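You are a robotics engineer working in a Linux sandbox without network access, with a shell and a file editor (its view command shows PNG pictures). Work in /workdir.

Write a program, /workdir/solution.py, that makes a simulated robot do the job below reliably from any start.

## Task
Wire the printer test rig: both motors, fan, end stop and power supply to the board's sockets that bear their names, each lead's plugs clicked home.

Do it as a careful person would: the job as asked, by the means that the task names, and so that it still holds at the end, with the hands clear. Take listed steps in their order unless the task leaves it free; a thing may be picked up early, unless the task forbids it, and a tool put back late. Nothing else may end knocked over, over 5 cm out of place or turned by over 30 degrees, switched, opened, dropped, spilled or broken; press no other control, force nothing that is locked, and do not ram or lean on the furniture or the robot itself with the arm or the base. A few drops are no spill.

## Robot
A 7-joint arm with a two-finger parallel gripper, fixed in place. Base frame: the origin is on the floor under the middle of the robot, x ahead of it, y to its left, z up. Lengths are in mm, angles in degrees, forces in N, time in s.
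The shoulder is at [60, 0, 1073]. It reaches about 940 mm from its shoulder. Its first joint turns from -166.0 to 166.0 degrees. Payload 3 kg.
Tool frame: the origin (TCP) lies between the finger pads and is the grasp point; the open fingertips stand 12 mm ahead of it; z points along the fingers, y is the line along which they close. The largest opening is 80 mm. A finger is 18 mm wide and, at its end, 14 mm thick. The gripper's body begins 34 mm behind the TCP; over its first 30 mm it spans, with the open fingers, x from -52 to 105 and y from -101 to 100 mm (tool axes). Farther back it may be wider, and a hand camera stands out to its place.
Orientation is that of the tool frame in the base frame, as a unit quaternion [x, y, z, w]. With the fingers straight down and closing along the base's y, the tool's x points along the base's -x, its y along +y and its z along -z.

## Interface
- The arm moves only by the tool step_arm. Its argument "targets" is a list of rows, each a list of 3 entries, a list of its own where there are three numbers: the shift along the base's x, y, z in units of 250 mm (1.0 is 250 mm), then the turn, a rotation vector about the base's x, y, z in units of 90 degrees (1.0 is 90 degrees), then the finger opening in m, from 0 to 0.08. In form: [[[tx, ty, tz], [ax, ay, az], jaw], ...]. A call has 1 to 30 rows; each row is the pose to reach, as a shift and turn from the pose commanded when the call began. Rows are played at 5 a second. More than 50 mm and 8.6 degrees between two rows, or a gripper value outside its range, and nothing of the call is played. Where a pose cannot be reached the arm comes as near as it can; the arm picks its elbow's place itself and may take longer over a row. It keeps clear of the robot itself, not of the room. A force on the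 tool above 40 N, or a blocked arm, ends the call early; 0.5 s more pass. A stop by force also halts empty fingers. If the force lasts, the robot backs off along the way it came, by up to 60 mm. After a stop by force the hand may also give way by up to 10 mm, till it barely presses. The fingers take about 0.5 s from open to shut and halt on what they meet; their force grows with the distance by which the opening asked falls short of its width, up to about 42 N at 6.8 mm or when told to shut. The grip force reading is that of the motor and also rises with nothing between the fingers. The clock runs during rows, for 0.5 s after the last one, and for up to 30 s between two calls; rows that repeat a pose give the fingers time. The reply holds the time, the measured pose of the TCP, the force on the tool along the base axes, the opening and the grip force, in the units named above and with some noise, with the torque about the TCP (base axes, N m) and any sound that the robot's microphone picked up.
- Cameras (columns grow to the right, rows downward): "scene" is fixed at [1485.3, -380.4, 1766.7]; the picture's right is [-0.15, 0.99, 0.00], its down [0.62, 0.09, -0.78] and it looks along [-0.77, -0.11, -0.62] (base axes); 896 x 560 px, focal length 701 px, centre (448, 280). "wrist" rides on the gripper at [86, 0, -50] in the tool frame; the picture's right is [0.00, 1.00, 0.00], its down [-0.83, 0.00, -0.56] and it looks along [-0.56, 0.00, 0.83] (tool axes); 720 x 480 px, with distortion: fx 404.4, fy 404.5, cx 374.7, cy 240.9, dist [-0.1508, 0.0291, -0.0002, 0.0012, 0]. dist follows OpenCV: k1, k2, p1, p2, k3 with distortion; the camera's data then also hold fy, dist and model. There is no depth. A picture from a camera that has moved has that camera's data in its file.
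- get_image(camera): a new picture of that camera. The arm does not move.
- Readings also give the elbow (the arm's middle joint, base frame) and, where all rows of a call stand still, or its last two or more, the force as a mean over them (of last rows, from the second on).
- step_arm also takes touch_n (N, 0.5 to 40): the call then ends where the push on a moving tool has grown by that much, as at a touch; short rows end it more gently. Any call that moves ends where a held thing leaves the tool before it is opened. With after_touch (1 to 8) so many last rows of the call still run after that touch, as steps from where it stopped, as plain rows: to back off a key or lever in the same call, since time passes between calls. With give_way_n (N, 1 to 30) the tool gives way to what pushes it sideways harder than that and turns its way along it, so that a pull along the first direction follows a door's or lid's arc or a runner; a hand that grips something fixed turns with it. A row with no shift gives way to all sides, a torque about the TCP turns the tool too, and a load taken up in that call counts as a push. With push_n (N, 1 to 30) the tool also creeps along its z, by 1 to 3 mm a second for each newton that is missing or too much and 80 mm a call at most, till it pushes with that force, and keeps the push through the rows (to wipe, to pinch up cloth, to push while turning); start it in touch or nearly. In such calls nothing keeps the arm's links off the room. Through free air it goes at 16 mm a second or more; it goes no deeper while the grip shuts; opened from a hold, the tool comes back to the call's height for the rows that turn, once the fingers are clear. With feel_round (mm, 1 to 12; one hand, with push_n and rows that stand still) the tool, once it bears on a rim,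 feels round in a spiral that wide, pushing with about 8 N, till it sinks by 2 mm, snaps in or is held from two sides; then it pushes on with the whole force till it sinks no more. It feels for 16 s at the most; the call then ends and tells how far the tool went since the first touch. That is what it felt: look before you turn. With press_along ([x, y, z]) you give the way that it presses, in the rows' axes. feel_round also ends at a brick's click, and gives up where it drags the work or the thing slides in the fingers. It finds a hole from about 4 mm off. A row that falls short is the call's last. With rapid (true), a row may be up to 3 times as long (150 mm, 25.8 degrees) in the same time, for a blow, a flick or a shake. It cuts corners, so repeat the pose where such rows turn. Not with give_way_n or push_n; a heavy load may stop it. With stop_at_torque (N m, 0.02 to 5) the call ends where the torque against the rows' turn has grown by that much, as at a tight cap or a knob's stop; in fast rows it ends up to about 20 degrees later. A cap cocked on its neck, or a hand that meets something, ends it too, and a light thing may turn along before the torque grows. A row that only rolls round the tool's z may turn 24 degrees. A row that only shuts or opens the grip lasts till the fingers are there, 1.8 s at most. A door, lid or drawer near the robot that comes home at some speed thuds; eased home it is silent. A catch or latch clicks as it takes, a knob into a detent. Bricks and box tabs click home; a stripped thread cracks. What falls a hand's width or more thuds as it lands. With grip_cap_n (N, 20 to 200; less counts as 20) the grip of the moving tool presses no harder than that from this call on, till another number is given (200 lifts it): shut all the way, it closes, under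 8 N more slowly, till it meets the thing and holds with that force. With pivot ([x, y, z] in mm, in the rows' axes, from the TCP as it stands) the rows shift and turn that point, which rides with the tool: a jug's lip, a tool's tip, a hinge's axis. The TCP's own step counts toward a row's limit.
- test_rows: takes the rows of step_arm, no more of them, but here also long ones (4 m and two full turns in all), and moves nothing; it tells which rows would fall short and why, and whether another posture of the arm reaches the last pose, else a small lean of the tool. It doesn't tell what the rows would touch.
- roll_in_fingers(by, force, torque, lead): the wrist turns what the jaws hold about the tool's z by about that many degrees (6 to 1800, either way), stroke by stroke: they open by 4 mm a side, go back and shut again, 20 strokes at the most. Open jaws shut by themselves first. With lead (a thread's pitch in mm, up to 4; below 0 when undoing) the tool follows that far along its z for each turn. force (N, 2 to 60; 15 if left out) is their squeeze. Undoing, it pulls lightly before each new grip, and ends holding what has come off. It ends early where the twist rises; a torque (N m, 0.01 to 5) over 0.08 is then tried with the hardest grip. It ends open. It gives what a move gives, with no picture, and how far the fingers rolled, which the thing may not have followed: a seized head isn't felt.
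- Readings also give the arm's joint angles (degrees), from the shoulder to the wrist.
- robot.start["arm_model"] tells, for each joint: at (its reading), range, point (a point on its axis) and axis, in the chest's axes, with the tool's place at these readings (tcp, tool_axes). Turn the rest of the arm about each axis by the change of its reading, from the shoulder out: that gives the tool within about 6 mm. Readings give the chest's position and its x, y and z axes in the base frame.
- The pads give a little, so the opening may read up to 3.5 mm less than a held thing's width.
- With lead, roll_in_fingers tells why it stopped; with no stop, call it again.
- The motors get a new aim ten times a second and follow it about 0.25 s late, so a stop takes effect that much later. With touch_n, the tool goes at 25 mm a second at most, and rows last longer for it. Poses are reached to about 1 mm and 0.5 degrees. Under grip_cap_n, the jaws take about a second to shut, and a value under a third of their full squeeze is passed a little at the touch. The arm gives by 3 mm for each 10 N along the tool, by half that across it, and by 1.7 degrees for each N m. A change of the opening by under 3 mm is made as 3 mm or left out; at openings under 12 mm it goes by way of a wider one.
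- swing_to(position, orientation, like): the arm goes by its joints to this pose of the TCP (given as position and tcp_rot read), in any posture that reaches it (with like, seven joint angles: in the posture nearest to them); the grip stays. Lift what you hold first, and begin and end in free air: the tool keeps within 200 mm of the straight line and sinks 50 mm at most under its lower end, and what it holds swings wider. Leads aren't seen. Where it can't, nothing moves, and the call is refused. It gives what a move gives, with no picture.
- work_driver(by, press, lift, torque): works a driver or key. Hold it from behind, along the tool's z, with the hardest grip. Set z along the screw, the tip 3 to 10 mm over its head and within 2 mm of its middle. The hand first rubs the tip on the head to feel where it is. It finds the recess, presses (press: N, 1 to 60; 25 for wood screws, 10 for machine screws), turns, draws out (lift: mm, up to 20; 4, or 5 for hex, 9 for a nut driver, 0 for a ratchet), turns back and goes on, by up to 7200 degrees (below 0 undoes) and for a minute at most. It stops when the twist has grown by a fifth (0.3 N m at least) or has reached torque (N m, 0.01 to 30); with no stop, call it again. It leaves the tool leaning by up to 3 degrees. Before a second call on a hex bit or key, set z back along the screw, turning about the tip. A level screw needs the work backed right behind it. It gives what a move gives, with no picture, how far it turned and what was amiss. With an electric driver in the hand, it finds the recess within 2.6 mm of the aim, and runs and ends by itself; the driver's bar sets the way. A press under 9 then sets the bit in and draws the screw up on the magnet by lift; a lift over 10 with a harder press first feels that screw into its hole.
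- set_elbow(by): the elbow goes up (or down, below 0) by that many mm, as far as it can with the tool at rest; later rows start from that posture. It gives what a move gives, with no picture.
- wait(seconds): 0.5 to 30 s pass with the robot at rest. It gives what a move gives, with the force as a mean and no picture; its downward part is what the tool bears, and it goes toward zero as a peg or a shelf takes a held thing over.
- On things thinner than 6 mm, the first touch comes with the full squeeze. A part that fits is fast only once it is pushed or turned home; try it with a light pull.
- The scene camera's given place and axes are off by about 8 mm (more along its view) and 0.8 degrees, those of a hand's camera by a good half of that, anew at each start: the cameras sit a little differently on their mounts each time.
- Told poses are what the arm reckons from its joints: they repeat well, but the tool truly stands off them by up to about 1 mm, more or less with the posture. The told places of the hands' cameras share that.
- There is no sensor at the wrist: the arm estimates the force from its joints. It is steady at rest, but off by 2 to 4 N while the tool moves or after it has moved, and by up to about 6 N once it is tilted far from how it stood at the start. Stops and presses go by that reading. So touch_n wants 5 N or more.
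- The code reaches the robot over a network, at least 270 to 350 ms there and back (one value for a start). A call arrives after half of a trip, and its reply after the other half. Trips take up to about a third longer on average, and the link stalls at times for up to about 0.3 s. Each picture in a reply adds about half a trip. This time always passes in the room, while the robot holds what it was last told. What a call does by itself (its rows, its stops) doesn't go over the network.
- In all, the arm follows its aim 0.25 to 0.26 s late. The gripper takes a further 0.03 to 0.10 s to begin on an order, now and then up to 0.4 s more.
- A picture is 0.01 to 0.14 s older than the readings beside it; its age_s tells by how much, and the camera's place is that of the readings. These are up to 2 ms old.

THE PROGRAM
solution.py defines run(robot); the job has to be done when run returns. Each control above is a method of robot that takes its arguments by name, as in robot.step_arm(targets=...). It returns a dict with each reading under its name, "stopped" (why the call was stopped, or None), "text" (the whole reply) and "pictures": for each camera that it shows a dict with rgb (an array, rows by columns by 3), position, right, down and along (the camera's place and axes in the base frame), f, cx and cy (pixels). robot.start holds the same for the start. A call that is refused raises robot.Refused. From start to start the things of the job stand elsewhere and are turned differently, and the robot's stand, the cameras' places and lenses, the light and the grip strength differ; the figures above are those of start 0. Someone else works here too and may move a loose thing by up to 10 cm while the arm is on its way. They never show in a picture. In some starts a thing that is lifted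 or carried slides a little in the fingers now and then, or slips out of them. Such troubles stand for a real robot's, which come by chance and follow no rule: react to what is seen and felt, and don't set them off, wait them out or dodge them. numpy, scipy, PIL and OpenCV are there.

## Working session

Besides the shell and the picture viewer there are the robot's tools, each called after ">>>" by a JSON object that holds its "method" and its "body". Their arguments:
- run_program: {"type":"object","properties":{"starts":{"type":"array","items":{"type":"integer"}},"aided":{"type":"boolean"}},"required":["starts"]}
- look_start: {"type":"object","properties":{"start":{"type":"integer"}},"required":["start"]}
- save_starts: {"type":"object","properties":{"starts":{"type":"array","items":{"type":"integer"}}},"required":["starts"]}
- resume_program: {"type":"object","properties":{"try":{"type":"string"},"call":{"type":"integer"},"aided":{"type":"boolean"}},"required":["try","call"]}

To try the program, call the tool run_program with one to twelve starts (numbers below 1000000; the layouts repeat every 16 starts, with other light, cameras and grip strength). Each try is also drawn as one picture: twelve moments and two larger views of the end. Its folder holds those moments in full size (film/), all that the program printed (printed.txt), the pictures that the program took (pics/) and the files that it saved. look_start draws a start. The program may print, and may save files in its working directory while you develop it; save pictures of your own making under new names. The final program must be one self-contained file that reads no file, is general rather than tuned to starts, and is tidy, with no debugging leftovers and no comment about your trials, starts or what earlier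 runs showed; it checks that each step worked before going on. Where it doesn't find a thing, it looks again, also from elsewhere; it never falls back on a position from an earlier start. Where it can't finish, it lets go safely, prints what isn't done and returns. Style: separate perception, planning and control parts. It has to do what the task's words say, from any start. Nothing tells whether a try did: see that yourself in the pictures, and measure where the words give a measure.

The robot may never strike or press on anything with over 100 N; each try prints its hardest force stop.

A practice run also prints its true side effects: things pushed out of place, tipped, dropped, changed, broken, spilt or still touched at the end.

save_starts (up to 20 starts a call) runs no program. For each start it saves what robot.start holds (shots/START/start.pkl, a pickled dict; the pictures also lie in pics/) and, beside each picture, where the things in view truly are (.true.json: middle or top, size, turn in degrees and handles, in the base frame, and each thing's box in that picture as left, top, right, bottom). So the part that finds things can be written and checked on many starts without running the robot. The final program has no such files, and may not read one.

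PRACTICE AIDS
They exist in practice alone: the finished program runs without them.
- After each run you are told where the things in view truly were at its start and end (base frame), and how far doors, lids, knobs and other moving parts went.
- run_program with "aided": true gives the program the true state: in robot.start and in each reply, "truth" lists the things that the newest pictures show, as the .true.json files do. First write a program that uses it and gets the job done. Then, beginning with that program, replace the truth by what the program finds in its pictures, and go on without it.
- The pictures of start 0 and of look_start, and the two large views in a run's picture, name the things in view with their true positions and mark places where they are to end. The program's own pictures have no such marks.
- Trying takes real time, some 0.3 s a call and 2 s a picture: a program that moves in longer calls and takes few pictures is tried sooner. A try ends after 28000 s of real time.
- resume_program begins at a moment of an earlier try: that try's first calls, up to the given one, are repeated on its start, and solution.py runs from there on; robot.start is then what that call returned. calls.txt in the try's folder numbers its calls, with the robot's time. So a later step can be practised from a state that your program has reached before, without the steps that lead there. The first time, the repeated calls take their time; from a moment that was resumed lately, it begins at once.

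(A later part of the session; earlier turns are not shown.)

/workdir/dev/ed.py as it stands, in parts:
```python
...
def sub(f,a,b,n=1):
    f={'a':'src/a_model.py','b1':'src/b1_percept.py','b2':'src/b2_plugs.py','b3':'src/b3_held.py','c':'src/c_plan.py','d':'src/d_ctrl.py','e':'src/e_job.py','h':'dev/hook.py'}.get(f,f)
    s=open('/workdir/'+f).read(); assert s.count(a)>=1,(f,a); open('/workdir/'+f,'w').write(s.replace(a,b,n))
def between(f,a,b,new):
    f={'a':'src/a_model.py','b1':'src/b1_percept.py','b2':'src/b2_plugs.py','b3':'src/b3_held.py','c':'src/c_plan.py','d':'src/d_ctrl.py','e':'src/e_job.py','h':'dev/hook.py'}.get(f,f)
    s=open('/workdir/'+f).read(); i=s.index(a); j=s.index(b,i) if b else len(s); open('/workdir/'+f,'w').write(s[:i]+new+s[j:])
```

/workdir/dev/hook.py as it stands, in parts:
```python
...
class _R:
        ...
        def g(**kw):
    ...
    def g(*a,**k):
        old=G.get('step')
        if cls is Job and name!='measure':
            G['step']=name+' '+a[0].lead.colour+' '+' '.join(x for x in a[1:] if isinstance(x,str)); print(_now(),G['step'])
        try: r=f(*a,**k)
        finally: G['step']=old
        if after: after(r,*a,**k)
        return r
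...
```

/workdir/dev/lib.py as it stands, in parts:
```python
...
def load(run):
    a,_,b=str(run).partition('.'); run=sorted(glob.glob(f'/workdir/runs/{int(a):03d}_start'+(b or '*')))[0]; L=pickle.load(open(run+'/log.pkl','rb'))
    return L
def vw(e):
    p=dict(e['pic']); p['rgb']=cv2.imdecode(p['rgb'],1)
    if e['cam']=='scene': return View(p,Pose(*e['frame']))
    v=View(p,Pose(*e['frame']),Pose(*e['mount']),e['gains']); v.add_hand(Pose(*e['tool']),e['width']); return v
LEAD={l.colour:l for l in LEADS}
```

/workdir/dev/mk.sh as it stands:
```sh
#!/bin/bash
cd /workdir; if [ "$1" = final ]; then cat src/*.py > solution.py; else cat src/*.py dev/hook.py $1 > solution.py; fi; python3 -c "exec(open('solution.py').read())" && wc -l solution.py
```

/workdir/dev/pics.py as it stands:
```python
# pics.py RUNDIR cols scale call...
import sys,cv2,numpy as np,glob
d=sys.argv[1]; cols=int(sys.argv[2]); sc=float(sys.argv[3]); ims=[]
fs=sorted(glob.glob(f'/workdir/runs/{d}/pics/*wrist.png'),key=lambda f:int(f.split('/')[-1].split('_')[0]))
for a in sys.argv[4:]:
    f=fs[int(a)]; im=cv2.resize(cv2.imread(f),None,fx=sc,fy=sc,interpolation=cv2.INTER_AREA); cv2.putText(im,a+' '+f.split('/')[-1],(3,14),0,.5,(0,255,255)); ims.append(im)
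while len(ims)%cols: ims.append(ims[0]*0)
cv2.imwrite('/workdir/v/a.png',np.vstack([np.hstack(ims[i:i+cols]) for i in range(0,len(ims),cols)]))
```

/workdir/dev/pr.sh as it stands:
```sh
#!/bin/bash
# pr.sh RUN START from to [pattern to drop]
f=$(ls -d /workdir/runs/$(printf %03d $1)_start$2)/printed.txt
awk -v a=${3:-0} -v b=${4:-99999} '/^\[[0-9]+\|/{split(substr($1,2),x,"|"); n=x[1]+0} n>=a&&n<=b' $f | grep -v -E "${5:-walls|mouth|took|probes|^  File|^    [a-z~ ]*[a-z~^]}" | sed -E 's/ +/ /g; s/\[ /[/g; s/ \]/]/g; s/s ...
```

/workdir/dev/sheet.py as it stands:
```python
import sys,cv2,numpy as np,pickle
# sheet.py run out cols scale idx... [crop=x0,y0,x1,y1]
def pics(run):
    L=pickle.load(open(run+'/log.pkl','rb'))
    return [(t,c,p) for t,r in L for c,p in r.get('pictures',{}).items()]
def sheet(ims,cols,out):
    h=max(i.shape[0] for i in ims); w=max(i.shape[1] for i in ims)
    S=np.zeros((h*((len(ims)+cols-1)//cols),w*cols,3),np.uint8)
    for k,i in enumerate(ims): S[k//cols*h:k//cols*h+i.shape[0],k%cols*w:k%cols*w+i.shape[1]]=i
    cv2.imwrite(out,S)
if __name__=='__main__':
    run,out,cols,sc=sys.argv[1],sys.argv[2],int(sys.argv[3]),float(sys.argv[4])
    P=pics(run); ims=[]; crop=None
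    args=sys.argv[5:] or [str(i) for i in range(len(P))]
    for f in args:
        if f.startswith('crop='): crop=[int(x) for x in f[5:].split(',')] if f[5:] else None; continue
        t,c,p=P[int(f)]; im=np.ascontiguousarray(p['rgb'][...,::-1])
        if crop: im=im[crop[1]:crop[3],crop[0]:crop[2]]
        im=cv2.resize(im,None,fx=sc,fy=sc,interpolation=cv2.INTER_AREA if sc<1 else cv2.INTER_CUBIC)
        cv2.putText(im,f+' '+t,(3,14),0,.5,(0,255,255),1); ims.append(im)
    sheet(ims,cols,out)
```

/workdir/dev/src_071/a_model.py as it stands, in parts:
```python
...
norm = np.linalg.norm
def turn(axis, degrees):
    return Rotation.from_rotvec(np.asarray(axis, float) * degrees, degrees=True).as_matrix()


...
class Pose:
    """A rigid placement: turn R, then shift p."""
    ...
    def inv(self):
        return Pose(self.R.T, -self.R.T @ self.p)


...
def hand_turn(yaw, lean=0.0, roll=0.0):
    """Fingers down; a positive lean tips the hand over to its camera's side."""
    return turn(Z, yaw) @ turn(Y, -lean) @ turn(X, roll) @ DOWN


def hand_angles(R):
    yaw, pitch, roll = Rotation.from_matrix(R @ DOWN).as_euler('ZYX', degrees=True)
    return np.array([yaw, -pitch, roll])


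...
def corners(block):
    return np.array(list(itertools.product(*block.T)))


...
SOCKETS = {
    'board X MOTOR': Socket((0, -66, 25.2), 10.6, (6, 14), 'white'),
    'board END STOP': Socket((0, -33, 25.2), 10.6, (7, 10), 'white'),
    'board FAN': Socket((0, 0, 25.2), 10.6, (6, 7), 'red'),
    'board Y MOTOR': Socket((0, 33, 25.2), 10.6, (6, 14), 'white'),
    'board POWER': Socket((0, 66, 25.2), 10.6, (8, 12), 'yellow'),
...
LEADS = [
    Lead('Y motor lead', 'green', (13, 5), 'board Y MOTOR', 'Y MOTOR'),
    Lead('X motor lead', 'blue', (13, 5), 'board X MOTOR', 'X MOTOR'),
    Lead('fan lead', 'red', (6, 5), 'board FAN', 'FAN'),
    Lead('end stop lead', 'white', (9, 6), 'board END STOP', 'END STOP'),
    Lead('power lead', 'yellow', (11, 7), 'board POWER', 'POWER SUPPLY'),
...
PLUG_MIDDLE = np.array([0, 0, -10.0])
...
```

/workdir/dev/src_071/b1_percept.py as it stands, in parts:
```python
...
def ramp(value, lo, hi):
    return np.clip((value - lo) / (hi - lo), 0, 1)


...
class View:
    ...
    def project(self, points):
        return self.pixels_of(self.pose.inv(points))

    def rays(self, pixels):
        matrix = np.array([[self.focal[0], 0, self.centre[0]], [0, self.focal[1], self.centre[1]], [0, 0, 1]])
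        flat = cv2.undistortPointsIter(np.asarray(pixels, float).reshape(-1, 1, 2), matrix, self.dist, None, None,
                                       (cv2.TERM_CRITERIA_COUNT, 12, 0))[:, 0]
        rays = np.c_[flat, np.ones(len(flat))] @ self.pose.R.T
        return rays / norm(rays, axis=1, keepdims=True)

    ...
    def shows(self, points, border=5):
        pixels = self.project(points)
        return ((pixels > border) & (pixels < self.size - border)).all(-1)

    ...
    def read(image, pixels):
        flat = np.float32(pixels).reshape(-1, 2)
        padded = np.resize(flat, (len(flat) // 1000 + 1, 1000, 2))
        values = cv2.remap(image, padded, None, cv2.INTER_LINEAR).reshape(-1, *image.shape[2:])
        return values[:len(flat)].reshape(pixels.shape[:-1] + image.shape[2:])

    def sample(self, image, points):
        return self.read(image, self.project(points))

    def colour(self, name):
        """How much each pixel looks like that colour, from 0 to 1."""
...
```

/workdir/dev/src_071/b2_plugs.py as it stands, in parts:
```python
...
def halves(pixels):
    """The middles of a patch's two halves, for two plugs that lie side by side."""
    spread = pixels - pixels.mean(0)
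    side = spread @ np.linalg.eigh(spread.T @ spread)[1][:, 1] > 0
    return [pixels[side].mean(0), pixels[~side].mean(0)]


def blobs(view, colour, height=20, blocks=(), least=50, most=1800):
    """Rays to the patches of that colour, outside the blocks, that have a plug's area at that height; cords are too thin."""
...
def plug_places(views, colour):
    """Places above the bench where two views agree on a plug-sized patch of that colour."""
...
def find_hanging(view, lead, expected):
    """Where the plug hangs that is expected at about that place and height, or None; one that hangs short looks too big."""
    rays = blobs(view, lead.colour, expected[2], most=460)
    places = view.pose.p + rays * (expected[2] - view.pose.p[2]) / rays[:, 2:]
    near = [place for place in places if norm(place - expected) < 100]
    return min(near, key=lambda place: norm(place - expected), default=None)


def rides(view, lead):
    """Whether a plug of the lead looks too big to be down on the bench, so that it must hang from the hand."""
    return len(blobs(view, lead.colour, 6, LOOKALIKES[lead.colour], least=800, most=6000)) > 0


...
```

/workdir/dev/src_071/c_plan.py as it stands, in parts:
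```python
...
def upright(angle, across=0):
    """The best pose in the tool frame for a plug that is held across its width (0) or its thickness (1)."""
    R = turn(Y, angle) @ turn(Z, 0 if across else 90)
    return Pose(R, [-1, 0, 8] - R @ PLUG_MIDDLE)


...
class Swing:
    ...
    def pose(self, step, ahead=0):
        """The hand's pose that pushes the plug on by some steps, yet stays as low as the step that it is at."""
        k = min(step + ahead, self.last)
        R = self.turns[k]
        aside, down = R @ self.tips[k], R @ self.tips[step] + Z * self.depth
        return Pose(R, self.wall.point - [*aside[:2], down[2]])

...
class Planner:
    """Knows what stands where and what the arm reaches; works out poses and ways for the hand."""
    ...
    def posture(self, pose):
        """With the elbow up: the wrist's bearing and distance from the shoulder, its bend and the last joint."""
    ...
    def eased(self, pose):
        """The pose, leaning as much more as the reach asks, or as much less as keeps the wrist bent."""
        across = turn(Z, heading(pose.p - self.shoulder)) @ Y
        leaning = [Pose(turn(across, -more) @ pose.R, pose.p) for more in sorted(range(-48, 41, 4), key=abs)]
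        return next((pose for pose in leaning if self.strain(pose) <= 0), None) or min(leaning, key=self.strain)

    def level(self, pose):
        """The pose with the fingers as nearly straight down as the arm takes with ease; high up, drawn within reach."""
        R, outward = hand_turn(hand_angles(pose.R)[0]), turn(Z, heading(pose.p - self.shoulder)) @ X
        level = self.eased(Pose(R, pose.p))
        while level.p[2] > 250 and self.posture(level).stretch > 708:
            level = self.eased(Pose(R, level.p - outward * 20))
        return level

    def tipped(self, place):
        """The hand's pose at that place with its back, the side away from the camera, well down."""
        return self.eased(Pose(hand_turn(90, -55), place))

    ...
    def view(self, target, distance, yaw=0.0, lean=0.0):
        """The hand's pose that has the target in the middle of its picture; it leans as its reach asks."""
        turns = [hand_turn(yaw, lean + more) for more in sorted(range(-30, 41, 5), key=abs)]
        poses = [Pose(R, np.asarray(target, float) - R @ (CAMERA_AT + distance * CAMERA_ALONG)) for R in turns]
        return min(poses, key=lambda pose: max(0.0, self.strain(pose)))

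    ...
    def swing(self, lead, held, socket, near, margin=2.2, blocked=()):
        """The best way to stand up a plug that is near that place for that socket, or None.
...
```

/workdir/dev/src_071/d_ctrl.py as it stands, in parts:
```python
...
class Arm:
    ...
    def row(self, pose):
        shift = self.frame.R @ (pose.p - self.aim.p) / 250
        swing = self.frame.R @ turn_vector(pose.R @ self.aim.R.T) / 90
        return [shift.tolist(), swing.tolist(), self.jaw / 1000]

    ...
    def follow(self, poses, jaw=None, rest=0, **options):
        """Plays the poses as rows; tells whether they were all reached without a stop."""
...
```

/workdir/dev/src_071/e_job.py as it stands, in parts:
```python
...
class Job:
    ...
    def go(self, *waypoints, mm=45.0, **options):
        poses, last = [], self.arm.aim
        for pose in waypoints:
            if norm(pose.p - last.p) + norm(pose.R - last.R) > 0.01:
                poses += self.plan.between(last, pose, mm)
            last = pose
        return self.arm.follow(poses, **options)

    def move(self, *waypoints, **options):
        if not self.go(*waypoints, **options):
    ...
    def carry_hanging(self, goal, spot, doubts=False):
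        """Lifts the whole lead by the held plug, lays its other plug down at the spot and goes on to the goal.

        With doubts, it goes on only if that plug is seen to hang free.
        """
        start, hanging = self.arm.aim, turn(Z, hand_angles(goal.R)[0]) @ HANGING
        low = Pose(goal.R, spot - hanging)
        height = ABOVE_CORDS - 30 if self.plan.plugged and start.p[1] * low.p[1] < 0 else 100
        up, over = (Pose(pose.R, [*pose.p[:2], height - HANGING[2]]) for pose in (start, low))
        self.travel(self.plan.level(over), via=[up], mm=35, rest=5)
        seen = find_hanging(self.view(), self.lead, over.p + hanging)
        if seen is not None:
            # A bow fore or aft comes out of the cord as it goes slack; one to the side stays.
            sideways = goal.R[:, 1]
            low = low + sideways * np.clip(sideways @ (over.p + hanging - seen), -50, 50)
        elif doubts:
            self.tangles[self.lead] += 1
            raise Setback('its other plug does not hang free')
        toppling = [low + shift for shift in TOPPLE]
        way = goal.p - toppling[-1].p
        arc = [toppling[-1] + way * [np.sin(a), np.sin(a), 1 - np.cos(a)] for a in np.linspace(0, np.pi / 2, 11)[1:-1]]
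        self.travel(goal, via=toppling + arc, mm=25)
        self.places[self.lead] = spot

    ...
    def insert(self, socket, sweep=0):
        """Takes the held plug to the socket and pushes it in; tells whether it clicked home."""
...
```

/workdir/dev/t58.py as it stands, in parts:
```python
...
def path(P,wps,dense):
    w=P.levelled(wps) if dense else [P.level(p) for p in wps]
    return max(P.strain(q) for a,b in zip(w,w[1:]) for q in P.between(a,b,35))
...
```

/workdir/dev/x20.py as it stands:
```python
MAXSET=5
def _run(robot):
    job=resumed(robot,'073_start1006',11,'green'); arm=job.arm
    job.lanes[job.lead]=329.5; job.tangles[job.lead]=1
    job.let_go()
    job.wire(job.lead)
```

```bash
cd /workdir; dev/pr.sh 74 1006 | head -90; grep -n SHORT -B0 runs/074_start1006/printed.txt | head; grep "out of reach" runs/074_start1006/calls.log | cut -c1-460 | head
```

```text
[1|83] put_down green 
 #0 hanging None
[16|109] pick green board Y MOTOR
 #4 plug [-15.9 336. 5.8] dir -92 dip -2 roll 14 sc 0.94 err [0.8 0.2 0.1] 178
 #4 plug [107.3 373.6 4.9] dir 43 dip -1 roll 8 sc 0.87 err [0.4 -1.8 -0.7] 1
 grasp [87.6 -0. 0.] [-15.7 339. 13.] open 33 w 16.0 cost 3.3 others 66
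 grasp [-136.7 -30. -0.] [100.4 367.1 16.1] open 31 w 16.0 cost 30.9 others 157
 #6 held [1.5 7.4] 92 sc 0.68 w 15 exp [2.2 7.4] 90 true [1.5 7.3] [90, 90]
 [30] [-17.1 338.6 257.7] F [-1.5 2.3 -1.4] w 15.1 29.0 SHORT 
Y motor lead: a pose is out of reach
[31|138] put_down green 
 #7 rides [array([39. , 291.5, 7.6]), array([-18.1, 329.3, 5.6])]
 #8 rides [array([39. , 291.5, 7.6]), array([-18.1, 329.3, 5.6])]
 #9 rides [array([39. , 291.5, 7.6]), array([-18.1, 329.3, 5.6])]
[55|184] pick green board Y MOTOR
 #12 plug [39.8 290. 5.8] dir -1 dip -1 roll 7 sc 0.91 err [0.7 -1.5 -1.8] 2
 #12 plug [-16. 328.2 5.8] dir -178 dip 3 roll 5 sc 0.83 err [2.1 -1.1 0.2] 177
 grasp [178.9 -10. 0.] [35.2 290.1 14.3] open 30 w 16.0 cost 10.3 others 1040
 grasp [2.3 -0. 0.] [-13. 328.4 13.] open 30 w 16.0 cost 1.7 others 258
 #14 held [3.5 7.8] 87 sc 0.30 w 15 exp [3.5 7.8] 87 true [6.5 6.8] [91, 89]
 [69] [-14.1 328. 186.1] F [-0.3 0.8 0.2] w 15.3 28.9 SHORT 
Y motor lead: a pose is out of reach
[70|211] put_down green 
 #15 rides [array([39. , 289.5, 7.6]), array([-19.1, 328.3, 5.6])]
 #16 rides [array([39. , 289.5, 7.6]), array([-19.1, 328.3, 5.6])]
 #17 rides [array([39. , 289.5, 7.6]), array([-19.1, 328.3, 5.6])]
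[94|255] pick green board Y MOTOR
 #20 plug [38.7 287.8 6.6] dir 1 dip -1 roll 15 sc 0.92 err [-0.3 -1.7 -1.1] 1
 #20 plug [-17.3 327.7 6.] dir -175 dip 3 roll 9 sc 0.70 err [1.8 -0.6 0.3] 177
 grasp [-179.2 -10. 0.] [34.4 287.8 14.4] open 33 w 16.0 cost 11.4 others 1102
 grasp [24.6 -0. 0.] [-14.3 328. 13.] open 35 w 16.0 cost 4.7 others 248
 #22 held [2. 6.7] 92 sc 0.63 w 15 exp [3.3 7.] 87 true [2. 6.5] [90, 90]
 [108] [-14.4 327.8 191.4] F [-0.9 0.3 -0.7] w 15.1 29.2 SHORT 
Y motor lead: a pose is out of reach
[109|282] put_down green 
 #23 rides [array([38. , 289.5, 7.6]), array([-18.1, 330.4, 5.6])]
 #24 rides [array([38. , 289.5, 7.6]), array([-18.1, 330.4, 5.6])]
 #25 rides [array([38. , 289.5, 7.6]), array([-18.1, 330.4, 5.6])]
[133|325] draw_clear green 
 #28 plug [38. 287.6 6.4] dir -1 dip -1 roll 15 sc 0.92 err [-0. -1.9 -1.3] 2
 #28 plug [-16.2 329.1 6.] dir -180 dip 4 roll 8 sc 0.74 err [1.9 -1.2 0.3] 176
 [141] [-17.2 332.1 25.8] F [-0.3 0.9 2.6] w 0.0 22.6 STOP8 the force on the tool cha
[143|347] pick green board Y MOTOR
 #31 plug [38.2 289. 5.3] dir 1 dip -1 roll 0 sc 0.91 err [0.1 -1.6 -0.4] 1
 #31 plug [-23. 328.6 5.6] dir -172 dip 3 roll 7 sc 0.74 err [2.1 -0.7 -0.] 177
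 grasp [-179.4 -0. 0.] [35.2 288.9 13.] open 28 w 16.0 cost 10.6 others 982
 grasp [8.5 16. 0.] [-22.7 328.6 15.3] open 30 w 16.0 cost 6.7 others 215
 [154] [34.6 288.9 23.] F [-1. -0.2 0.7] w 27.8 0.3 STOP5 the force on the tool cha
Y motor lead: something is in the way of the fingers
[158|375] pick green board Y MOTOR
 #35 plug [38.5 289.3 5.4] dir 1 dip -1 roll 4 sc 0.92 err [0.4 -1.3 -0.3] 1
 #35 plug [-22.7 328.8 4.8] dir -172 dip 0 roll 13 sc 0.77 err [2.4 -0.5 -0.8] 180
 grasp [161.1 -10. 0.] [34. 289.7 14.3] open 35 w 16.0 cost 13.4 others 940
 grasp [8.1 -0. 0.] [-19.7 329.2 13.] open 32 w 16.0 cost 10.3 others 279
 [169] [32.7 290.5 23.6] F [-1.4 0.7 1.4] w 34.8 0.0 STOP5 the force on the tool cha
Y motor lead: something is in the way of the fingers
Traceback (most recent call last):
<run_path>.Setback: something is in the way of the fingers

During handling of the above exception, another exception occurred:

Traceback (most recent call last):
<run_path>.Enough
cpu 33 
 .
10:     [30] [-17.1 338.6 257.7] F [-1.5  2.3 -1.4] w 15.1 29.0 SHORT 
--
23:     [69] [-14.1 328.  186.1] F [-0.3  0.8  0.2] w 15.3 28.9 SHORT 
--
36:     [108] [-14.4 327.8 191.4] F [-0.9  0.3 -0.7] w 15.1 29.2 SHORT 
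30 pick green board Y MOTOR 136.6 19  [-17.1 338.6 257.7] [ 71.4 -18.2 -27.6] F [-1.5  2.3 -1.4] 15.1 29.0 [ 39.  58.  16.  25. -47. 100. -36.] | out of reach, approached as far as the arm can: row 13 (row 13: the arm is stretched; short by 16.0 mm and 5.0 degrees)
69 pick green board Y MOTOR 209.4 25  [-14.1 328.  186.1] [13.5 -1.4 -4.7] F [-0.3  0.8  0.2] 15.3 28.9 [ 31.  60.  14.  25. -16.  99.  23.] | out of reach, approached as far as the arm can: row 9 (row 9: the arm is stretched; short by 5.0 mm and 3.0 degrees)
108 pick green board Y MOTOR 280.2 22  [-14.4 327.8 191.4] [33.9 -2.8 -8.1] F [-0.9  0.3 -0.7] 15.1 29.2 [ 32.  58.  11.  28. -18.  97.   3.] | out of reach, approached as far as the arm can: row 9 (row 9: the arm is stretched; short by 5.0 mm and 3.0 degrees)
```

View /workdir/runs/074_start1006/film.png

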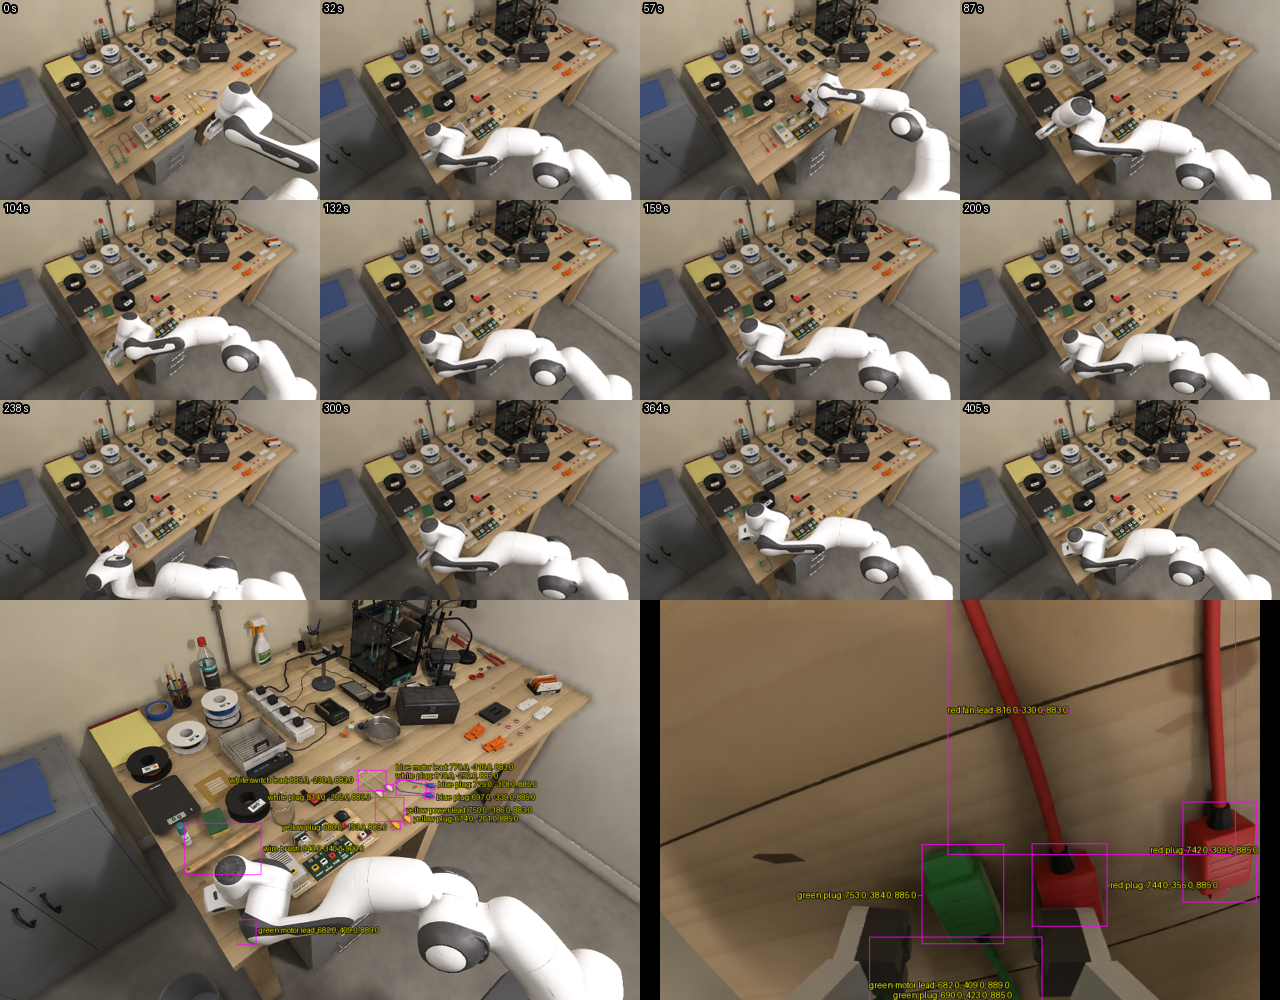

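```bash
cd /workdir; cat dev/ed.py; wc -l runs/072_start100*/printed.txt; cat runs/072_start1002/printed.txt | cut -c1-150; cat runs/072_start1008/printed.txt; grep -n "blobs(" src/*.py
```

```text
import re
def sub(f,a,b,n=1):
    f={'a':'src/a_model.py','b1':'src/b1_percept.py','b2':'src/b2_plugs.py','b3':'src/b3_held.py','c':'src/c_plan.py','d':'src/d_ctrl.py','e':'src/e_job.py','h':'dev/hook.py'}.get(f,f)
    s=open('/workdir/'+f).read(); assert s.count(a)>=1,(f,a); open('/workdir/'+f,'w').write(s.replace(a,b,n))
def between(f,a,b,new):
    f={'a':'src/a_model.py','b1':'src/b1_percept.py','b2':'src/b2_plugs.py','b3':'src/b3_held.py','c':'src/c_plan.py','d':'src/d_ctrl.py','e':'src/e_job.py','h':'dev/hook.py'}.get(f,f)
    s=open('/workdir/'+f).read(); i=s.index(a); j=s.index(b,i) if b else len(s); open('/workdir/'+f,'w').write(s[:i]+new+s[j:])
   1 runs/072_start1000/printed.txt
   2 runs/072_start1001/printed.txt
  20 runs/072_start1002/printed.txt
   1 runs/072_start1003/printed.txt
   1 runs/072_start1004/printed.txt
   2 runs/072_start1005/printed.txt
 171 runs/072_start1006/printed.txt
   3 runs/072_start1007/printed.txt
   6 runs/072_start1008/printed.txt
   3 runs/072_start1009/printed.txt
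 210 total
Y motor lead: the fingers did not close squarely on the plug
X motor lead: the plug is not in the hand
X motor lead: no plug can be gripped where it lies
end stop lead: the plug did not click home
X motor lead: it has come out of board X MOTOR
end stop lead: the plug did not click home
end stop lead: no plug can be gripped where it lies
X motor lead: no plug can be gripped where it lies
X motor lead: its other plug does not hang free
X motor lead: its other plug does not hang free
X motor lead: no plug can be gripped where it lies
X motor lead: the fingers did not close squarely on the plug
X motor lead: no plug can be gripped where it lies
X motor lead: the plug can not be stood up as it is held
X motor lead: the plug can not be stood up as it is held
X motor lead: the plug can not be stood up as it is held
X motor lead: the plug can not be stood up as it is held
X motor lead: the plug can not be stood up as it is held
X motor lead: the plug can not be stood up as it is held
All ten plugs have clicked home.
fan lead: the plug can not go in as it is held
fan lead: its other plug does not hang free
fan lead: its other plug does not hang free
fan lead: the fingers did not close squarely on the plug
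fan lead: no plug can be gripped where it lies
All ten plugs have clicked home.
src/b2_plugs.py:37:def blobs(view, colour, height=20, blocks=(), least=50, most=1800):
src/b2_plugs.py:60:    rays = [np.r_[blobs(view, colour), blobs(view, colour, blocks=LOOKALIKES[colour])] for view in views]
src/b2_plugs.py:229:    rays = blobs(view, lead.colour, expected[2], most=460)
src/b2_plugs.py:237:    return len(blobs(view, lead.colour, 6, LOOKALIKES[lead.colour], least=800, most=6000)) > 0
```

```bash
cd /workdir; cp -r src dev/src_072; cat > /tmp/p.py <<'EOF'
import sys; sys.path.insert(0,'/workdir/dev')
from ed import *
between('b2','def blobs(','def plug_places','''def blobs(view, colour, height=20, blocks=(), least=50, most=1800):
    """Rays to the patches of that colour, outside the blocks, that have a plug's area at that height; cords are too thin."""
    def scale(pixel):
        ray = view.rays([pixel])[0]
        return view.scale(view.pose.p + ray * (view.pose.p[2] - height) / max(0.4, -ray[2]))

    disc = cv2.getStructuringElement(cv2.MORPH_ELLIPSE, (int(3.3 * scale(view.centre)) * 2 + 1,) * 2)
    mask = cv2.morphologyEx(np.uint8(view.colour(colour) * view.free > 0.5), cv2.MORPH_CLOSE, np.ones((3, 3), np.uint8))
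    for block in blocks:
        if view.shows(corners(block), -150).all():
            cv2.fillConvexPoly(mask, cv2.convexHull(np.int32(view.project(corners(block)))), 0)
    count, labels = cv2.connectedComponents(cv2.morphologyEx(mask, cv2.MORPH_OPEN, disc))
    middles = []
    for label in range(1, count):
        pixels = np.argwhere(labels == label)[:, ::-1]
        area = len(pixels) / scale(pixels.mean(0)) ** 2
        if least < area < most:
            middles.append(pixels.mean(0))
        if 600 < area < most:
            middles += halves(pixels)
    return view.rays(middles) if middles else np.zeros((0, 3))


''')
EOF
python3 /tmp/p.py; cd dev; cat > t72.py <<'EOF'
from lib import *
rows=pickle.load(open('hang.pkl','rb')); out=pickle.load(open('hang2.pkl','rb'))
import collections
C=collections.Counter()
for o,(d,i,col,e,exp,tr) in zip(out,rows):
    if o[4] is None: continue
    A=o[5]; dz=o[4][2]
    v=vw(e); shown=bool(v.shows(exp,20)) and v.sample(v.free,exp[None])[0]>.5
    a2=[a[1] for a in A if 50<a[1]]
    if dz>38 or not a2 or min(a2)>380: print(o[0],d,i,col,o[4].round(),a2,shown,o[7].round())
EOF
python3 t72.py
```

```text
63 043_start17 36 red [-14.  25.  10.] [396, 566] True [ 1. 15. -5.]
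81 043_start19 60 blue [-17.  -6.  36.] [386] True [ 0.  7. -4.]
95 043_start25 51 red [ 1. -1. 48.] [513] True [-0.  0.  0.]
137 043_start32 29 red [-35.  39.  11.] [] True [18. 16.  3.]
138 043_start32 36 red [-20.   2. 183.] [] True [-0. -0.  0.]
139 043_start32 54 red [-26.  13. 189.] [] True [-0.  0.  0.]
177 047_start38 102 blue [-18. -37.  43.] [325] True [ 1. -0.  0.]
225 047_start48 36 red [-23.   4. 185.] [618, 59] True [ 0. -0. -0.]
226 047_start48 45 red [-19.   2. 187.] [] True [1. 4. 1.]
310 048_start61 42 red [  5. -10.  57.] [561, 634] True [-0.  0. -0.]
311 048_start61 48 red [ -3. -15.  51.] [672] True [-0.  0. -0.]
312 048_start61 60 red [-8. 16. 34.] [449, 665] True [-0.  0. -0.]
313 048_start61 67 red [-18.  -8.  41.] [467] True [ 0.  0. -0.]
329 048_start64 27 red [-30.  43.  12.] [] True [18. 16.  3.]
330 048_start64 34 red [-21.   2. 182.] [] True [-0. -0.  0.]
335 048_start64 127 green [-36. -28.  57.] [775, 372, 765] True [0. 4. 1.]
336 048_start64 142 green [-14. -25.  57.] [748, 704] True [ 0.  0. -0.]
337 048_start64 157 green [-67.  26.  27.] [695] True [ 0.  0. -0.]
406 050_start81 66 yellow [ -4.   6. -10.] [] False [17. 40.  2.]
434 050_start90 75 yellow [  7. -12. -10.] [] False [16. 39.  9.]
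510 052_start128 58 red [-22.   2. 185.] [] True [ 0. -0.  0.]
511 052_start128 85 red [-21.  20. 205.] [] True [ 0. -0. -0.]
512 052_start128 112 red [-48.  12. 165.] [] True [ 0. -0. -0.]
513 052_start128 127 red [-20. -26.  55.] [556, 632] True [-0.  0. -0.]
514 052_start128 144 red [-25. -36.  78.] [754] True [ 0. -0. -0.]
515 052_start128 159 red [-30. -29.  80.] [469, 160, 636] True [-1. -0. -0.]
520 052_start128 209 blue [-38. -32.  50.] [511] True [ 0.  0. -0.]
521 052_start128 227 blue [-41. -21.  47.] [501] True [ 0. -0.  0.]
522 052_start128 245 blue [-34. -26.  46.] [525] True [ 0.  0. -0.]
523 052_start128 251 blue [-37. -41.  49.] [522] True [ 0. -0. -0.]
524 052_start128 269 blue [19.  1. 43.] [305] True [-0.  0. -0.]
531 052_start129 86 yellow [ -6.  10. -11.] [] False [17. 36.  2.]
547 052_start131 56 blue [-36.  18.  57.] [] True [ 1. 14. -8.]
548 052_start131 62 blue [-65.  19.  78.] [574] True [ 0.  0. -0.]
581 052_start135 44 blue [-24. -32.  57.] [454] True [-0.  0.  0.]
588 053_start128 9 red [ 2. -5. 20.] [463] True [12. -0. -0.]
589 053_start128 15 red [-14.   2.  16.] [432] True [-45.   0.   0.]
612 054_start138 88 yellow [-19. -11. -15.] [] False [12. 31.  9.]
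646 056_start142 69 yellow [ 20.  10. -10.] [] False [11. 39. 11.]
664 056_start144 156 red [-5.  2. 67.] [573, 639, 63] True [-0. -0.  0.]
669 056_start144 218 red [-20.  -7.  54.] [528] True [-0. -0. -0.]
670 056_start144 227 red [-21.  -3.  33.] [408, 622] True [ 0. -0.  0.]
674 056_start147 35 blue [ 10. -28.   9.] [] False [-17.  38. -15.]
676 056_start147 43 blue [-1. 40. 14.] [] False [-18.  38. -14.]
702 065_start145 67 yellow [12. 31. -7.] [] False [13. 36.  5.]
719 065_start305 66 yellow [ -0.   5. -12.] [] False [13. 36.  5.]
752 065_start348 108 white [-34. -59. 112.] [211, 291, 102, 648, 439] True [90.  0.  0.]
753 065_start348 111 white [-42.  27. 124.] [1359, 216] True [1. 0. 0.]
776 067_start400 56 red [-20.   4. 185.] [] True [0. 0. 0.]
777 067_start400 57 red [-17.  -4. 189.] [] True [14. 12.  3.]
778 067_start400 63 red [-14.  12.  48.] [603] True [90. -0.  0.]
779 067_start400 65 red [-5. 10. 74.] [814] True [0. 0. 0.]
780 067_start400 66 red [-8.  8. 78.] [876] True [14. 12.  3.]
781 067_start400 79 red [18. -9. 41.] [556] True [90. -0.  0.]
782 067_start400 82 red [-26.  17.  71.] [718] True [-90.   0.   0.]
783 067_start400 106 green [-0. -2. 84.] [924, 86] True [ 0. -0.  0.]
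784 067_start400 121 green [-8. -5. 83.] [983] True [0. 3. 1.]
785 067_start400 122 green [-5. -4. 89.] [1211] True [13. 23.  8.]
786 067_start400 128 green [-25. -46.  43.] [394, 599] True [90. -0.  0.]
796 067_start401 68 yellow [10. 31. -7.] [] False [13. 32.  4.]
817 067_start403 126 yellow [-27.  14.  57.] [122, 267] True [-0.  0.  0.]
818 067_start403 132 yellow [ 1. 34. 54.] [582] True [ 0. -0.  0.]
819 067_start403 133 yellow [-3. 24. 59.] [608] True [15.  8. -0.]
854 070_start403 10 yellow [31. 20. 61.] [660] True [-90.  -0.   4.]
855 070_start403 11 yellow [-25.  19.  62.] [98, 539] True [14.  8.  0.]
857 070_start403 20 yellow [-29.  14.  47.] [375] True [-90.  -0.   4.]
858 070_start403 32 yellow [-73.  -4.  63.] [3013] True [0. 0. 0.]
904 071_start413 23 green [ 7. 15.  8.] [414] True [90. -0. -0.]
917 071_start414 69 yellow [  6. -14. -10.] [] False [10. 39. 11.]
920 071_start414 95 yellow [-44.  35.  28.] [] False [12. 35.  9.]
```

```bash
cd /workdir/dev; cat > t73.py <<'EOF'
from lib import *
import re
new=blobs
src=open('/workdir/dev/src_072/b2_plugs.py').read(); g=dict(globals()); exec(src[src.index('def blobs('):src.index('def plug_places')],g); old=g['blobs']
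part=int(sys.argv[1]); n=0
for f in sorted(glob.glob('/workdir/runs/06[5-9]*/log.pkl')+glob.glob('/workdir/runs/07*/log.pkl'))[part::2]:
    L=pickle.load(open(f,'rb')); d=f.split('/')[-2]
    txt=open(f.replace('log.pkl','printed.txt')).read()
    for i,e in enumerate(L):
        if e.get('plugs'):
            col=e['plugs'][0][0]; V=[vw(x) for x in L[i-2:i+1]]
            blobs=new; P=plug_places(V,col)[:10]
            for c,p,s in e['plugs']:
                m=Pose(*p)(PLUG_MIDDLE); n+=1
                dn=min([norm(q-m) for q in P],default=99)
                if dn>8:
                    blobs=old; Po=plug_places(V,col)[:10]
                    print(d,i,col,'new',round(dn),'old',round(min([norm(q-m) for q in Po],default=99)))
        if (e.get('step') or '').startswith(('put_down','lay_out')) and e['cam']=='wrist' and e['width']>60:
            col=e['step'].split()[1]; v=vw(e)
            blobs=old; a=rides(v,LEAD[col]); blobs=new; b=rides(v,LEAD[col])
            F=Pose(*e['frame']); tr=[F.inv(np.array(t['centre']))[2].round() for t in (e['truth'] or []) if t['name'].endswith('plug') and t['name'].startswith(col)]
            if a or b or max(tr,default=0)>20: print('rides',d,i,col,a,b,tr)
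print(n)
EOF
(python3 t73.py 0 > /tmp/o0 & python3 t73.py 1 > /tmp/o1; wait); cat /tmp/o0 /tmp/o1
```

```text
071_start408 44 red new 33 old 33
242
067_start400 69 red new 8 old 8
067_start400 72 red new 11 old 11
067_start406 85 yellow new 9 old 9
252
```

```bash
cd /workdir/dev; grep -l rides ../runs/*/printed.txt; grep rides ../runs/0[67]*/printed.txt | grep -v 074_; cat > t74.py <<'EOF'
import lib
from lib import *
new=blobs
src=open('/workdir/dev/src_072/b2_plugs.py').read(); g=dict(globals()); exec(src[src.index('def blobs('):src.index('def plug_places')],g); old=g['blobs']
for f in sorted(glob.glob('/workdir/runs/06[5-9]*/log.pkl')+glob.glob('/workdir/runs/07*/log.pkl')):
    L=pickle.load(open(f,'rb')); d=f.split('/')[-2]
    for i,e in enumerate(L):
        if e['cam']!='wrist' or e['width']<25 or not e['truth']: continue
        F=Pose(*e['frame']); tool=Pose(*e['tool'])
        for col in LEAD:
            tr=[F.inv(np.array(t['centre'])) for t in e['truth'] if t['name'].endswith('plug') and t['name'].startswith(col)]
            high=[t for t in tr if t[2]>85]
            if high or ((e.get('step') or '').startswith(('put_down '+col,'lay_out '+col))):
                v=vw(e); lib.blobs=old; a=rides(v,LEAD[col]); lib.blobs=new; b=rides(v,LEAD[col])
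                if a or b or high: print(d,i,e['step'],col,a,b,[t[2].round() for t in tr],tool.p[2].round())
EOF
python3 t74.py
```

```text
../runs/070_start403/printed.txt
../runs/074_start1006/printed.txt
../runs/070_start403/printed.txt:   #0 rides [array([-16.7, 293.3, 115.6]), array([ 58.8, 311. ,  11.3])]
065_start145 0 find_rig green  green True True [np.float64(885.0), np.float64(885.0)] 1250.0
065_start145 0 find_rig green  blue False True [np.float64(885.0), np.float64(885.0)] 1250.0
065_start145 0 find_rig green  red True True [np.float64(885.0), np.float64(885.0)] 1250.0
065_start145 0 find_rig green  white True True [np.float64(885.0), np.float64(885.0)] 1250.0
065_start145 0 find_rig green  yellow True True [np.float64(885.0), np.float64(885.0)] 1250.0
065_start348 0 find_rig green  green True True [np.float64(885.0), np.float64(885.0)] 1250.0
065_start348 0 find_rig green  blue True True [np.float64(885.0), np.float64(885.0)] 1250.0
065_start348 0 find_rig green  red True True [np.float64(885.0), np.float64(885.0)] 1250.0
065_start348 0 find_rig green  white True True [np.float64(885.0), np.float64(885.0)] 1250.0
065_start348 0 find_rig green  yellow True True [np.float64(885.0), np.float64(885.0)] 1250.0
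065_start348 1 find_rig green  green True False [np.float64(885.0), np.float64(885.0)] 1251.0
065_start348 1 find_rig green  blue True True [np.float64(885.0), np.float64(885.0)] 1251.0
065_start348 1 find_rig green  red True True [np.float64(885.0), np.float64(885.0)] 1251.0
065_start348 1 find_rig green  white True True [np.float64(885.0), np.float64(885.0)] 1251.0
065_start348 1 find_rig green  yellow False True [np.float64(885.0), np.float64(885.0)] 1251.0
065_start348 2 find_rig green  green True True [np.float64(885.0), np.float64(885.0)] 1251.0
065_start348 2 find_rig green  blue True False [np.float64(885.0), np.float64(885.0)] 1251.0
065_start348 2 find_rig green  red True True [np.float64(885.0), np.float64(885.0)] 1251.0
065_start348 2 find_rig green  white True True [np.float64(885.0), np.float64(885.0)] 1251.0
065_start348 2 find_rig green  yellow True True [np.float64(885.0), np.float64(885.0)] 1251.0
067_start403 134 pick yellow board POWER yellow True True [np.float64(143.0), np.float64(14.0)] 166.0
068_start403 6 None yellow True True [np.float64(116.0), np.float64(11.0)] 138.0
069_start403 0 None yellow True True [np.float64(116.0), np.float64(11.0)] 138.0
069_start403 2 None yellow True True [np.float64(106.0), np.float64(11.0)] 99.0
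070_start403 0 None yellow True True [np.float64(115.0), np.float64(11.0)] 137.0
071_start413 0 find_rig green  green True True [np.float64(885.0), np.float64(885.0)] 1250.0
071_start413 0 find_rig green  blue True True [np.float64(886.0), np.float64(885.0)] 1250.0
071_start413 0 find_rig green  red True True [np.float64(885.0), np.float64(885.0)] 1250.0
071_start413 0 find_rig green  white True True [np.float64(885.0), np.float64(885.0)] 1250.0
071_start413 0 find_rig green  yellow True True [np.float64(885.0), np.float64(885.0)] 1250.0
074_start1006 7 put_down green  green True False [np.float64(7.0), np.float64(5.0)] 138.0
074_start1006 8 put_down green  green True False [np.float64(7.0), np.float64(5.0)] 158.0
074_start1006 9 put_down green  green True False [np.float64(7.0), np.float64(5.0)] 163.0
074_start1006 15 put_down green  green True False [np.float64(7.0), np.float64(5.0)] 137.0
074_start1006 16 put_down green  green True False [np.float64(7.0), np.float64(5.0)] 158.0
074_start1006 17 put_down green  green True False [np.float64(7.0), np.float64(5.0)] 162.0
074_start1006 23 put_down green  green True False [np.float64(7.0), np.float64(5.0)] 139.0
074_start1006 24 put_down green  green True False [np.float64(7.0), np.float64(5.0)] 158.0
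074_start1006 25 put_down green  green True False [np.float64(7.0), np.float64(5.0)] 164.0
```

```bash
cd /workdir; cat > /tmp/p.py <<'EOF'
import sys; sys.path.insert(0,'/workdir/dev')
from ed import *
between('c','    def level(self, pose):','    def tipped','''    def level(self, pose):
        """The pose with the fingers as nearly straight down as the arm takes with ease."""
        return self.eased(Pose(hand_turn(hand_angles(pose.R)[0]), pose.p))

    def drawn_in(self, pose):
        """A pose high up and beyond the arm's reach gives way towards the shoulder."""
        azimuth, stretch, _, _ = self.posture(pose)
        return pose + turn(Z, azimuth) @ X * 1.2 * min(0.0, 708 - stretch) * ramp(pose.p[2], 110, 150)

''')
sub('e','''        return self.arm.follow(poses, **options)

    def move''','''        return self.arm.follow(map(self.plan.drawn_in, poses), **options)

    def move''')
sub('e','''        seen = find_hanging(self.view(), self.lead, over.p + hanging)
''','''        view, below = self.view(), self.arm.aim.p + hanging
        seen = find_hanging(view, self.lead, below)
''')
sub('e','sideways @ (over.p + hanging - seen)','sideways @ (below - seen)')
sub('e','        elif doubts:\n','        elif doubts and view.shows(below, 30):\n')
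EOF
python3 /tmp/p.py; dev/mk.sh dev/x20.py; ls runs/072_start1002/pics/*wrist.png | wc -l; wc -l runs/072_start1002/calls.txt
```

```text
2188 solution.py
249
1452 runs/072_start1002/calls.txt
```

>>> {"method": "resume_program", "body": {"try": "072_start1006", "call": 41, "aided": true}}

```text
start 1006: the program ran to its end; ended at 298 s after 116 calls; force stops 0; side effects: none; picture: runs/075_start1006/film.png
truly, at the start (base frame, mm): green motor lead middle [780.0, 416.0, 883.0]; green plug middle [710.0, 448.0, 885.0], turned -96.0 degrees; green plug middle [705.0, 400.0, 885.0], turned -96.0 degrees; red fan lead middle [815.0, 330.0, 883.0]; red plug middle [743.0, 357.0, 885.0], turned -92.0 degrees; red plug middle [742.0, 309.0, 885.0], turned -92.0 degrees; yellow power lead middle [750.0, -186.0, 883.0]; yellow plug middle [680.0, -153.0, 885.0], turned -97.0 degrees; yellow plug middle [674.0, -201.0, 885.0], turned -97.0 degrees; white switch lead middle [885.0, -230.0, 883.0]; white plug middle [814.0, -205.0, 885.0], turned -90.0 degrees; white plug middle [810.0, -252.0, 885.0], turned -92.0 degrees; blue motor lead middle [770.0, -316.0, 883.0]; blue plug middle [697.0, -339.0, 885.0], turned -54.0 degrees; blue plug middle [725.0, -378.0, 885.0], turned -54.0 degrees
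truly, at the end (base frame, mm): green motor lead middle [783.0, 93.0, 945.0]; green plug middle [795.0, 57.0, 950.0], turned -90.0 degrees; green plug middle [713.0, 127.0, 915.0], turned -90.0 degrees; red fan lead middle [815.0, 330.0, 883.0]; red plug middle [743.0, 357.0, 885.0], turned -92.0 degrees; red plug middle [742.0, 309.0, 885.0], turned -92.0 degrees; yellow plug middle [674.0, -201.0, 885.0], turned -97.0 degrees; white switch lead middle [885.0, -230.0, 883.0]; blue motor lead middle [770.0, -316.0, 883.0]; blue plug middle [697.0, -339.0, 885.0], turned -54.0 degrees; blue plug middle [725.0, -378.0, 885.0], turned -54.0 degrees; glass wash jar middle [940.0, 120.0, 925.0], turned -90.0 degrees; frame corner screw middle [920.0, -28.0, 902.0], turned to 0.0 degrees (shut 0.0, open 1440.0); frame corner middle [951.0, -50.0, 889.0], turned -90.0 degrees; wire brush middle [940.0, 340.0, 900.0], turned -87.0 degrees; empty spool middle [1055.0, 185.0, 903.0], turned -82.0 degrees
truly, parts that move: frame corner screw turns from 0 (shut) to 1440 (open) degrees: 0 at the start, 0 to 0 on the way, 0 at the end; kitchen scale tare button slides from 0 (shut) to 2 (open) mm: -0 at the start, -0 to -0 on the way, -0 at the end; filament dryer dial turns from 0 (shut) to 180 (open) degrees: 0 at the start, 0 to 0 on the way, 0 at the end
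                                                                                                                                                                                                                                                                                                                                                                                                                                                                                                                                                                                                                                                                                                                                                                                                                                                                                                                                                                                                                                                                                                                                                                                                                                                                                                                                                                                                                                                                                                                                                                                                                                                                                                                                                                                                                                                                                                                                                                                                                                                                                                                                                                                                                                                                                                                                                                                                                                                                                                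                                                                                                  .
```

```bash
cd /workdir; python3 dev/pics.py 072_start1002 6 0.33 $(seq 178 2 236)
```

```text
(no output)
```

View /workdir/v/a.png

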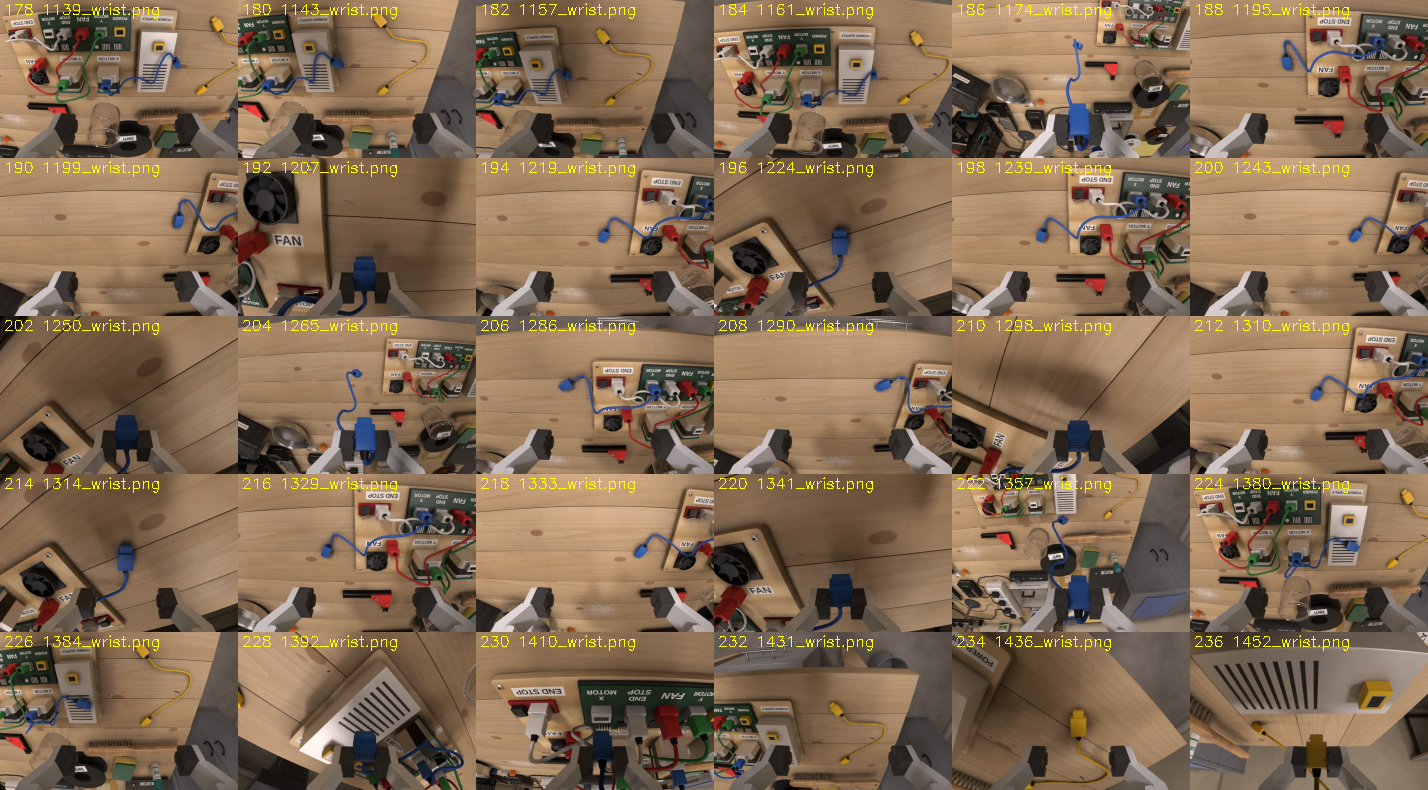

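```bash
cd /workdir/dev; cat > t75.py <<'EOF'
from lib import *
S=pickle.load(open('shoulders.pkl','rb')); print(type(S),len(S))
items=S.items() if isinstance(S,dict) else enumerate(S)
for k,sh in items:
    pl=Planner(np.array(sh)); row=[]
    for n,lead in enumerate(LEADS):
        for mode in ('nominal','all'):
            base={s for l in (LEADS[:n] if mode=='nominal' else [l for l in LEADS if l is not lead]) for s in (l.board,l.device)}
            r=''
            for first,second in ((lead.board,lead.device),(lead.device,lead.board)):
                pl.plugged=base|{first}
                r+='BD'[first!=lead.board] if pl.swing(lead,upright(85)+[4,0,-1.5],second,SOCKETS[first].top) else '-'
            row.append(r)
    print(k,np.round(sh),' '.join(f'{a}/{b}' for a,b in zip(row[::2],row[1::2])))
EOF
python3 t75.py
```

```text
<class 'dict'> 16
1 [-654.    6.  193.] BD/B- BD/-- BD/B- B-/B- B-/B-
4 [-454.    4.  192.] BD/B- BD/-- BD/B- B-/B- B-/B-
5 [-455.  103.  193.] BD/B- BD/-- BD/B- B-/B- B-/B-
6 [-552.  106.  194.] BD/B- BD/-- BD/B- B-/B- B-/B-
9 [-502.  104.  194.] BD/B- BD/-- BD/B- B-/B- B-/B-
11 [-553.  -42.  193.] BD/B- BD/-- BD/B- B-/B- B-/B-
13 [-554.  -46.  193.] BD/B- BD/-- BD/B- B-/B- B-/B-
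14 [-653.  -97.  193.] BD/B- BD/-- BD/B- B-/B- B-/B-
15 [-552.    4.  193.] BD/B- BD/-- BD/B- B-/B- B-/B-
0 [-569.  -53.  193.] BD/B- BD/-- BD/B- B-/B- B-/B-
2 [-552.    7.  193.] BD/B- BD/-- BD/B- B-/B- B-/B-
3 [-602.  104.  194.] BD/B- BD/-- BD/B- B-/B- B-/B-
7 [-553.   55.  193.] BD/B- BD/-- BD/B- B-/B- B-/B-
8 [-504.  103.  193.] BD/B- BD/-- BD/B- B-/B- B-/B-
10 [-602.  -97.  194.] BD/B- BD/-- BD/B- B-/B- B-/B-
12 [-504.  -95.  194.] BD/B- BD/-- BD/B- B-/B- B-/B-
```

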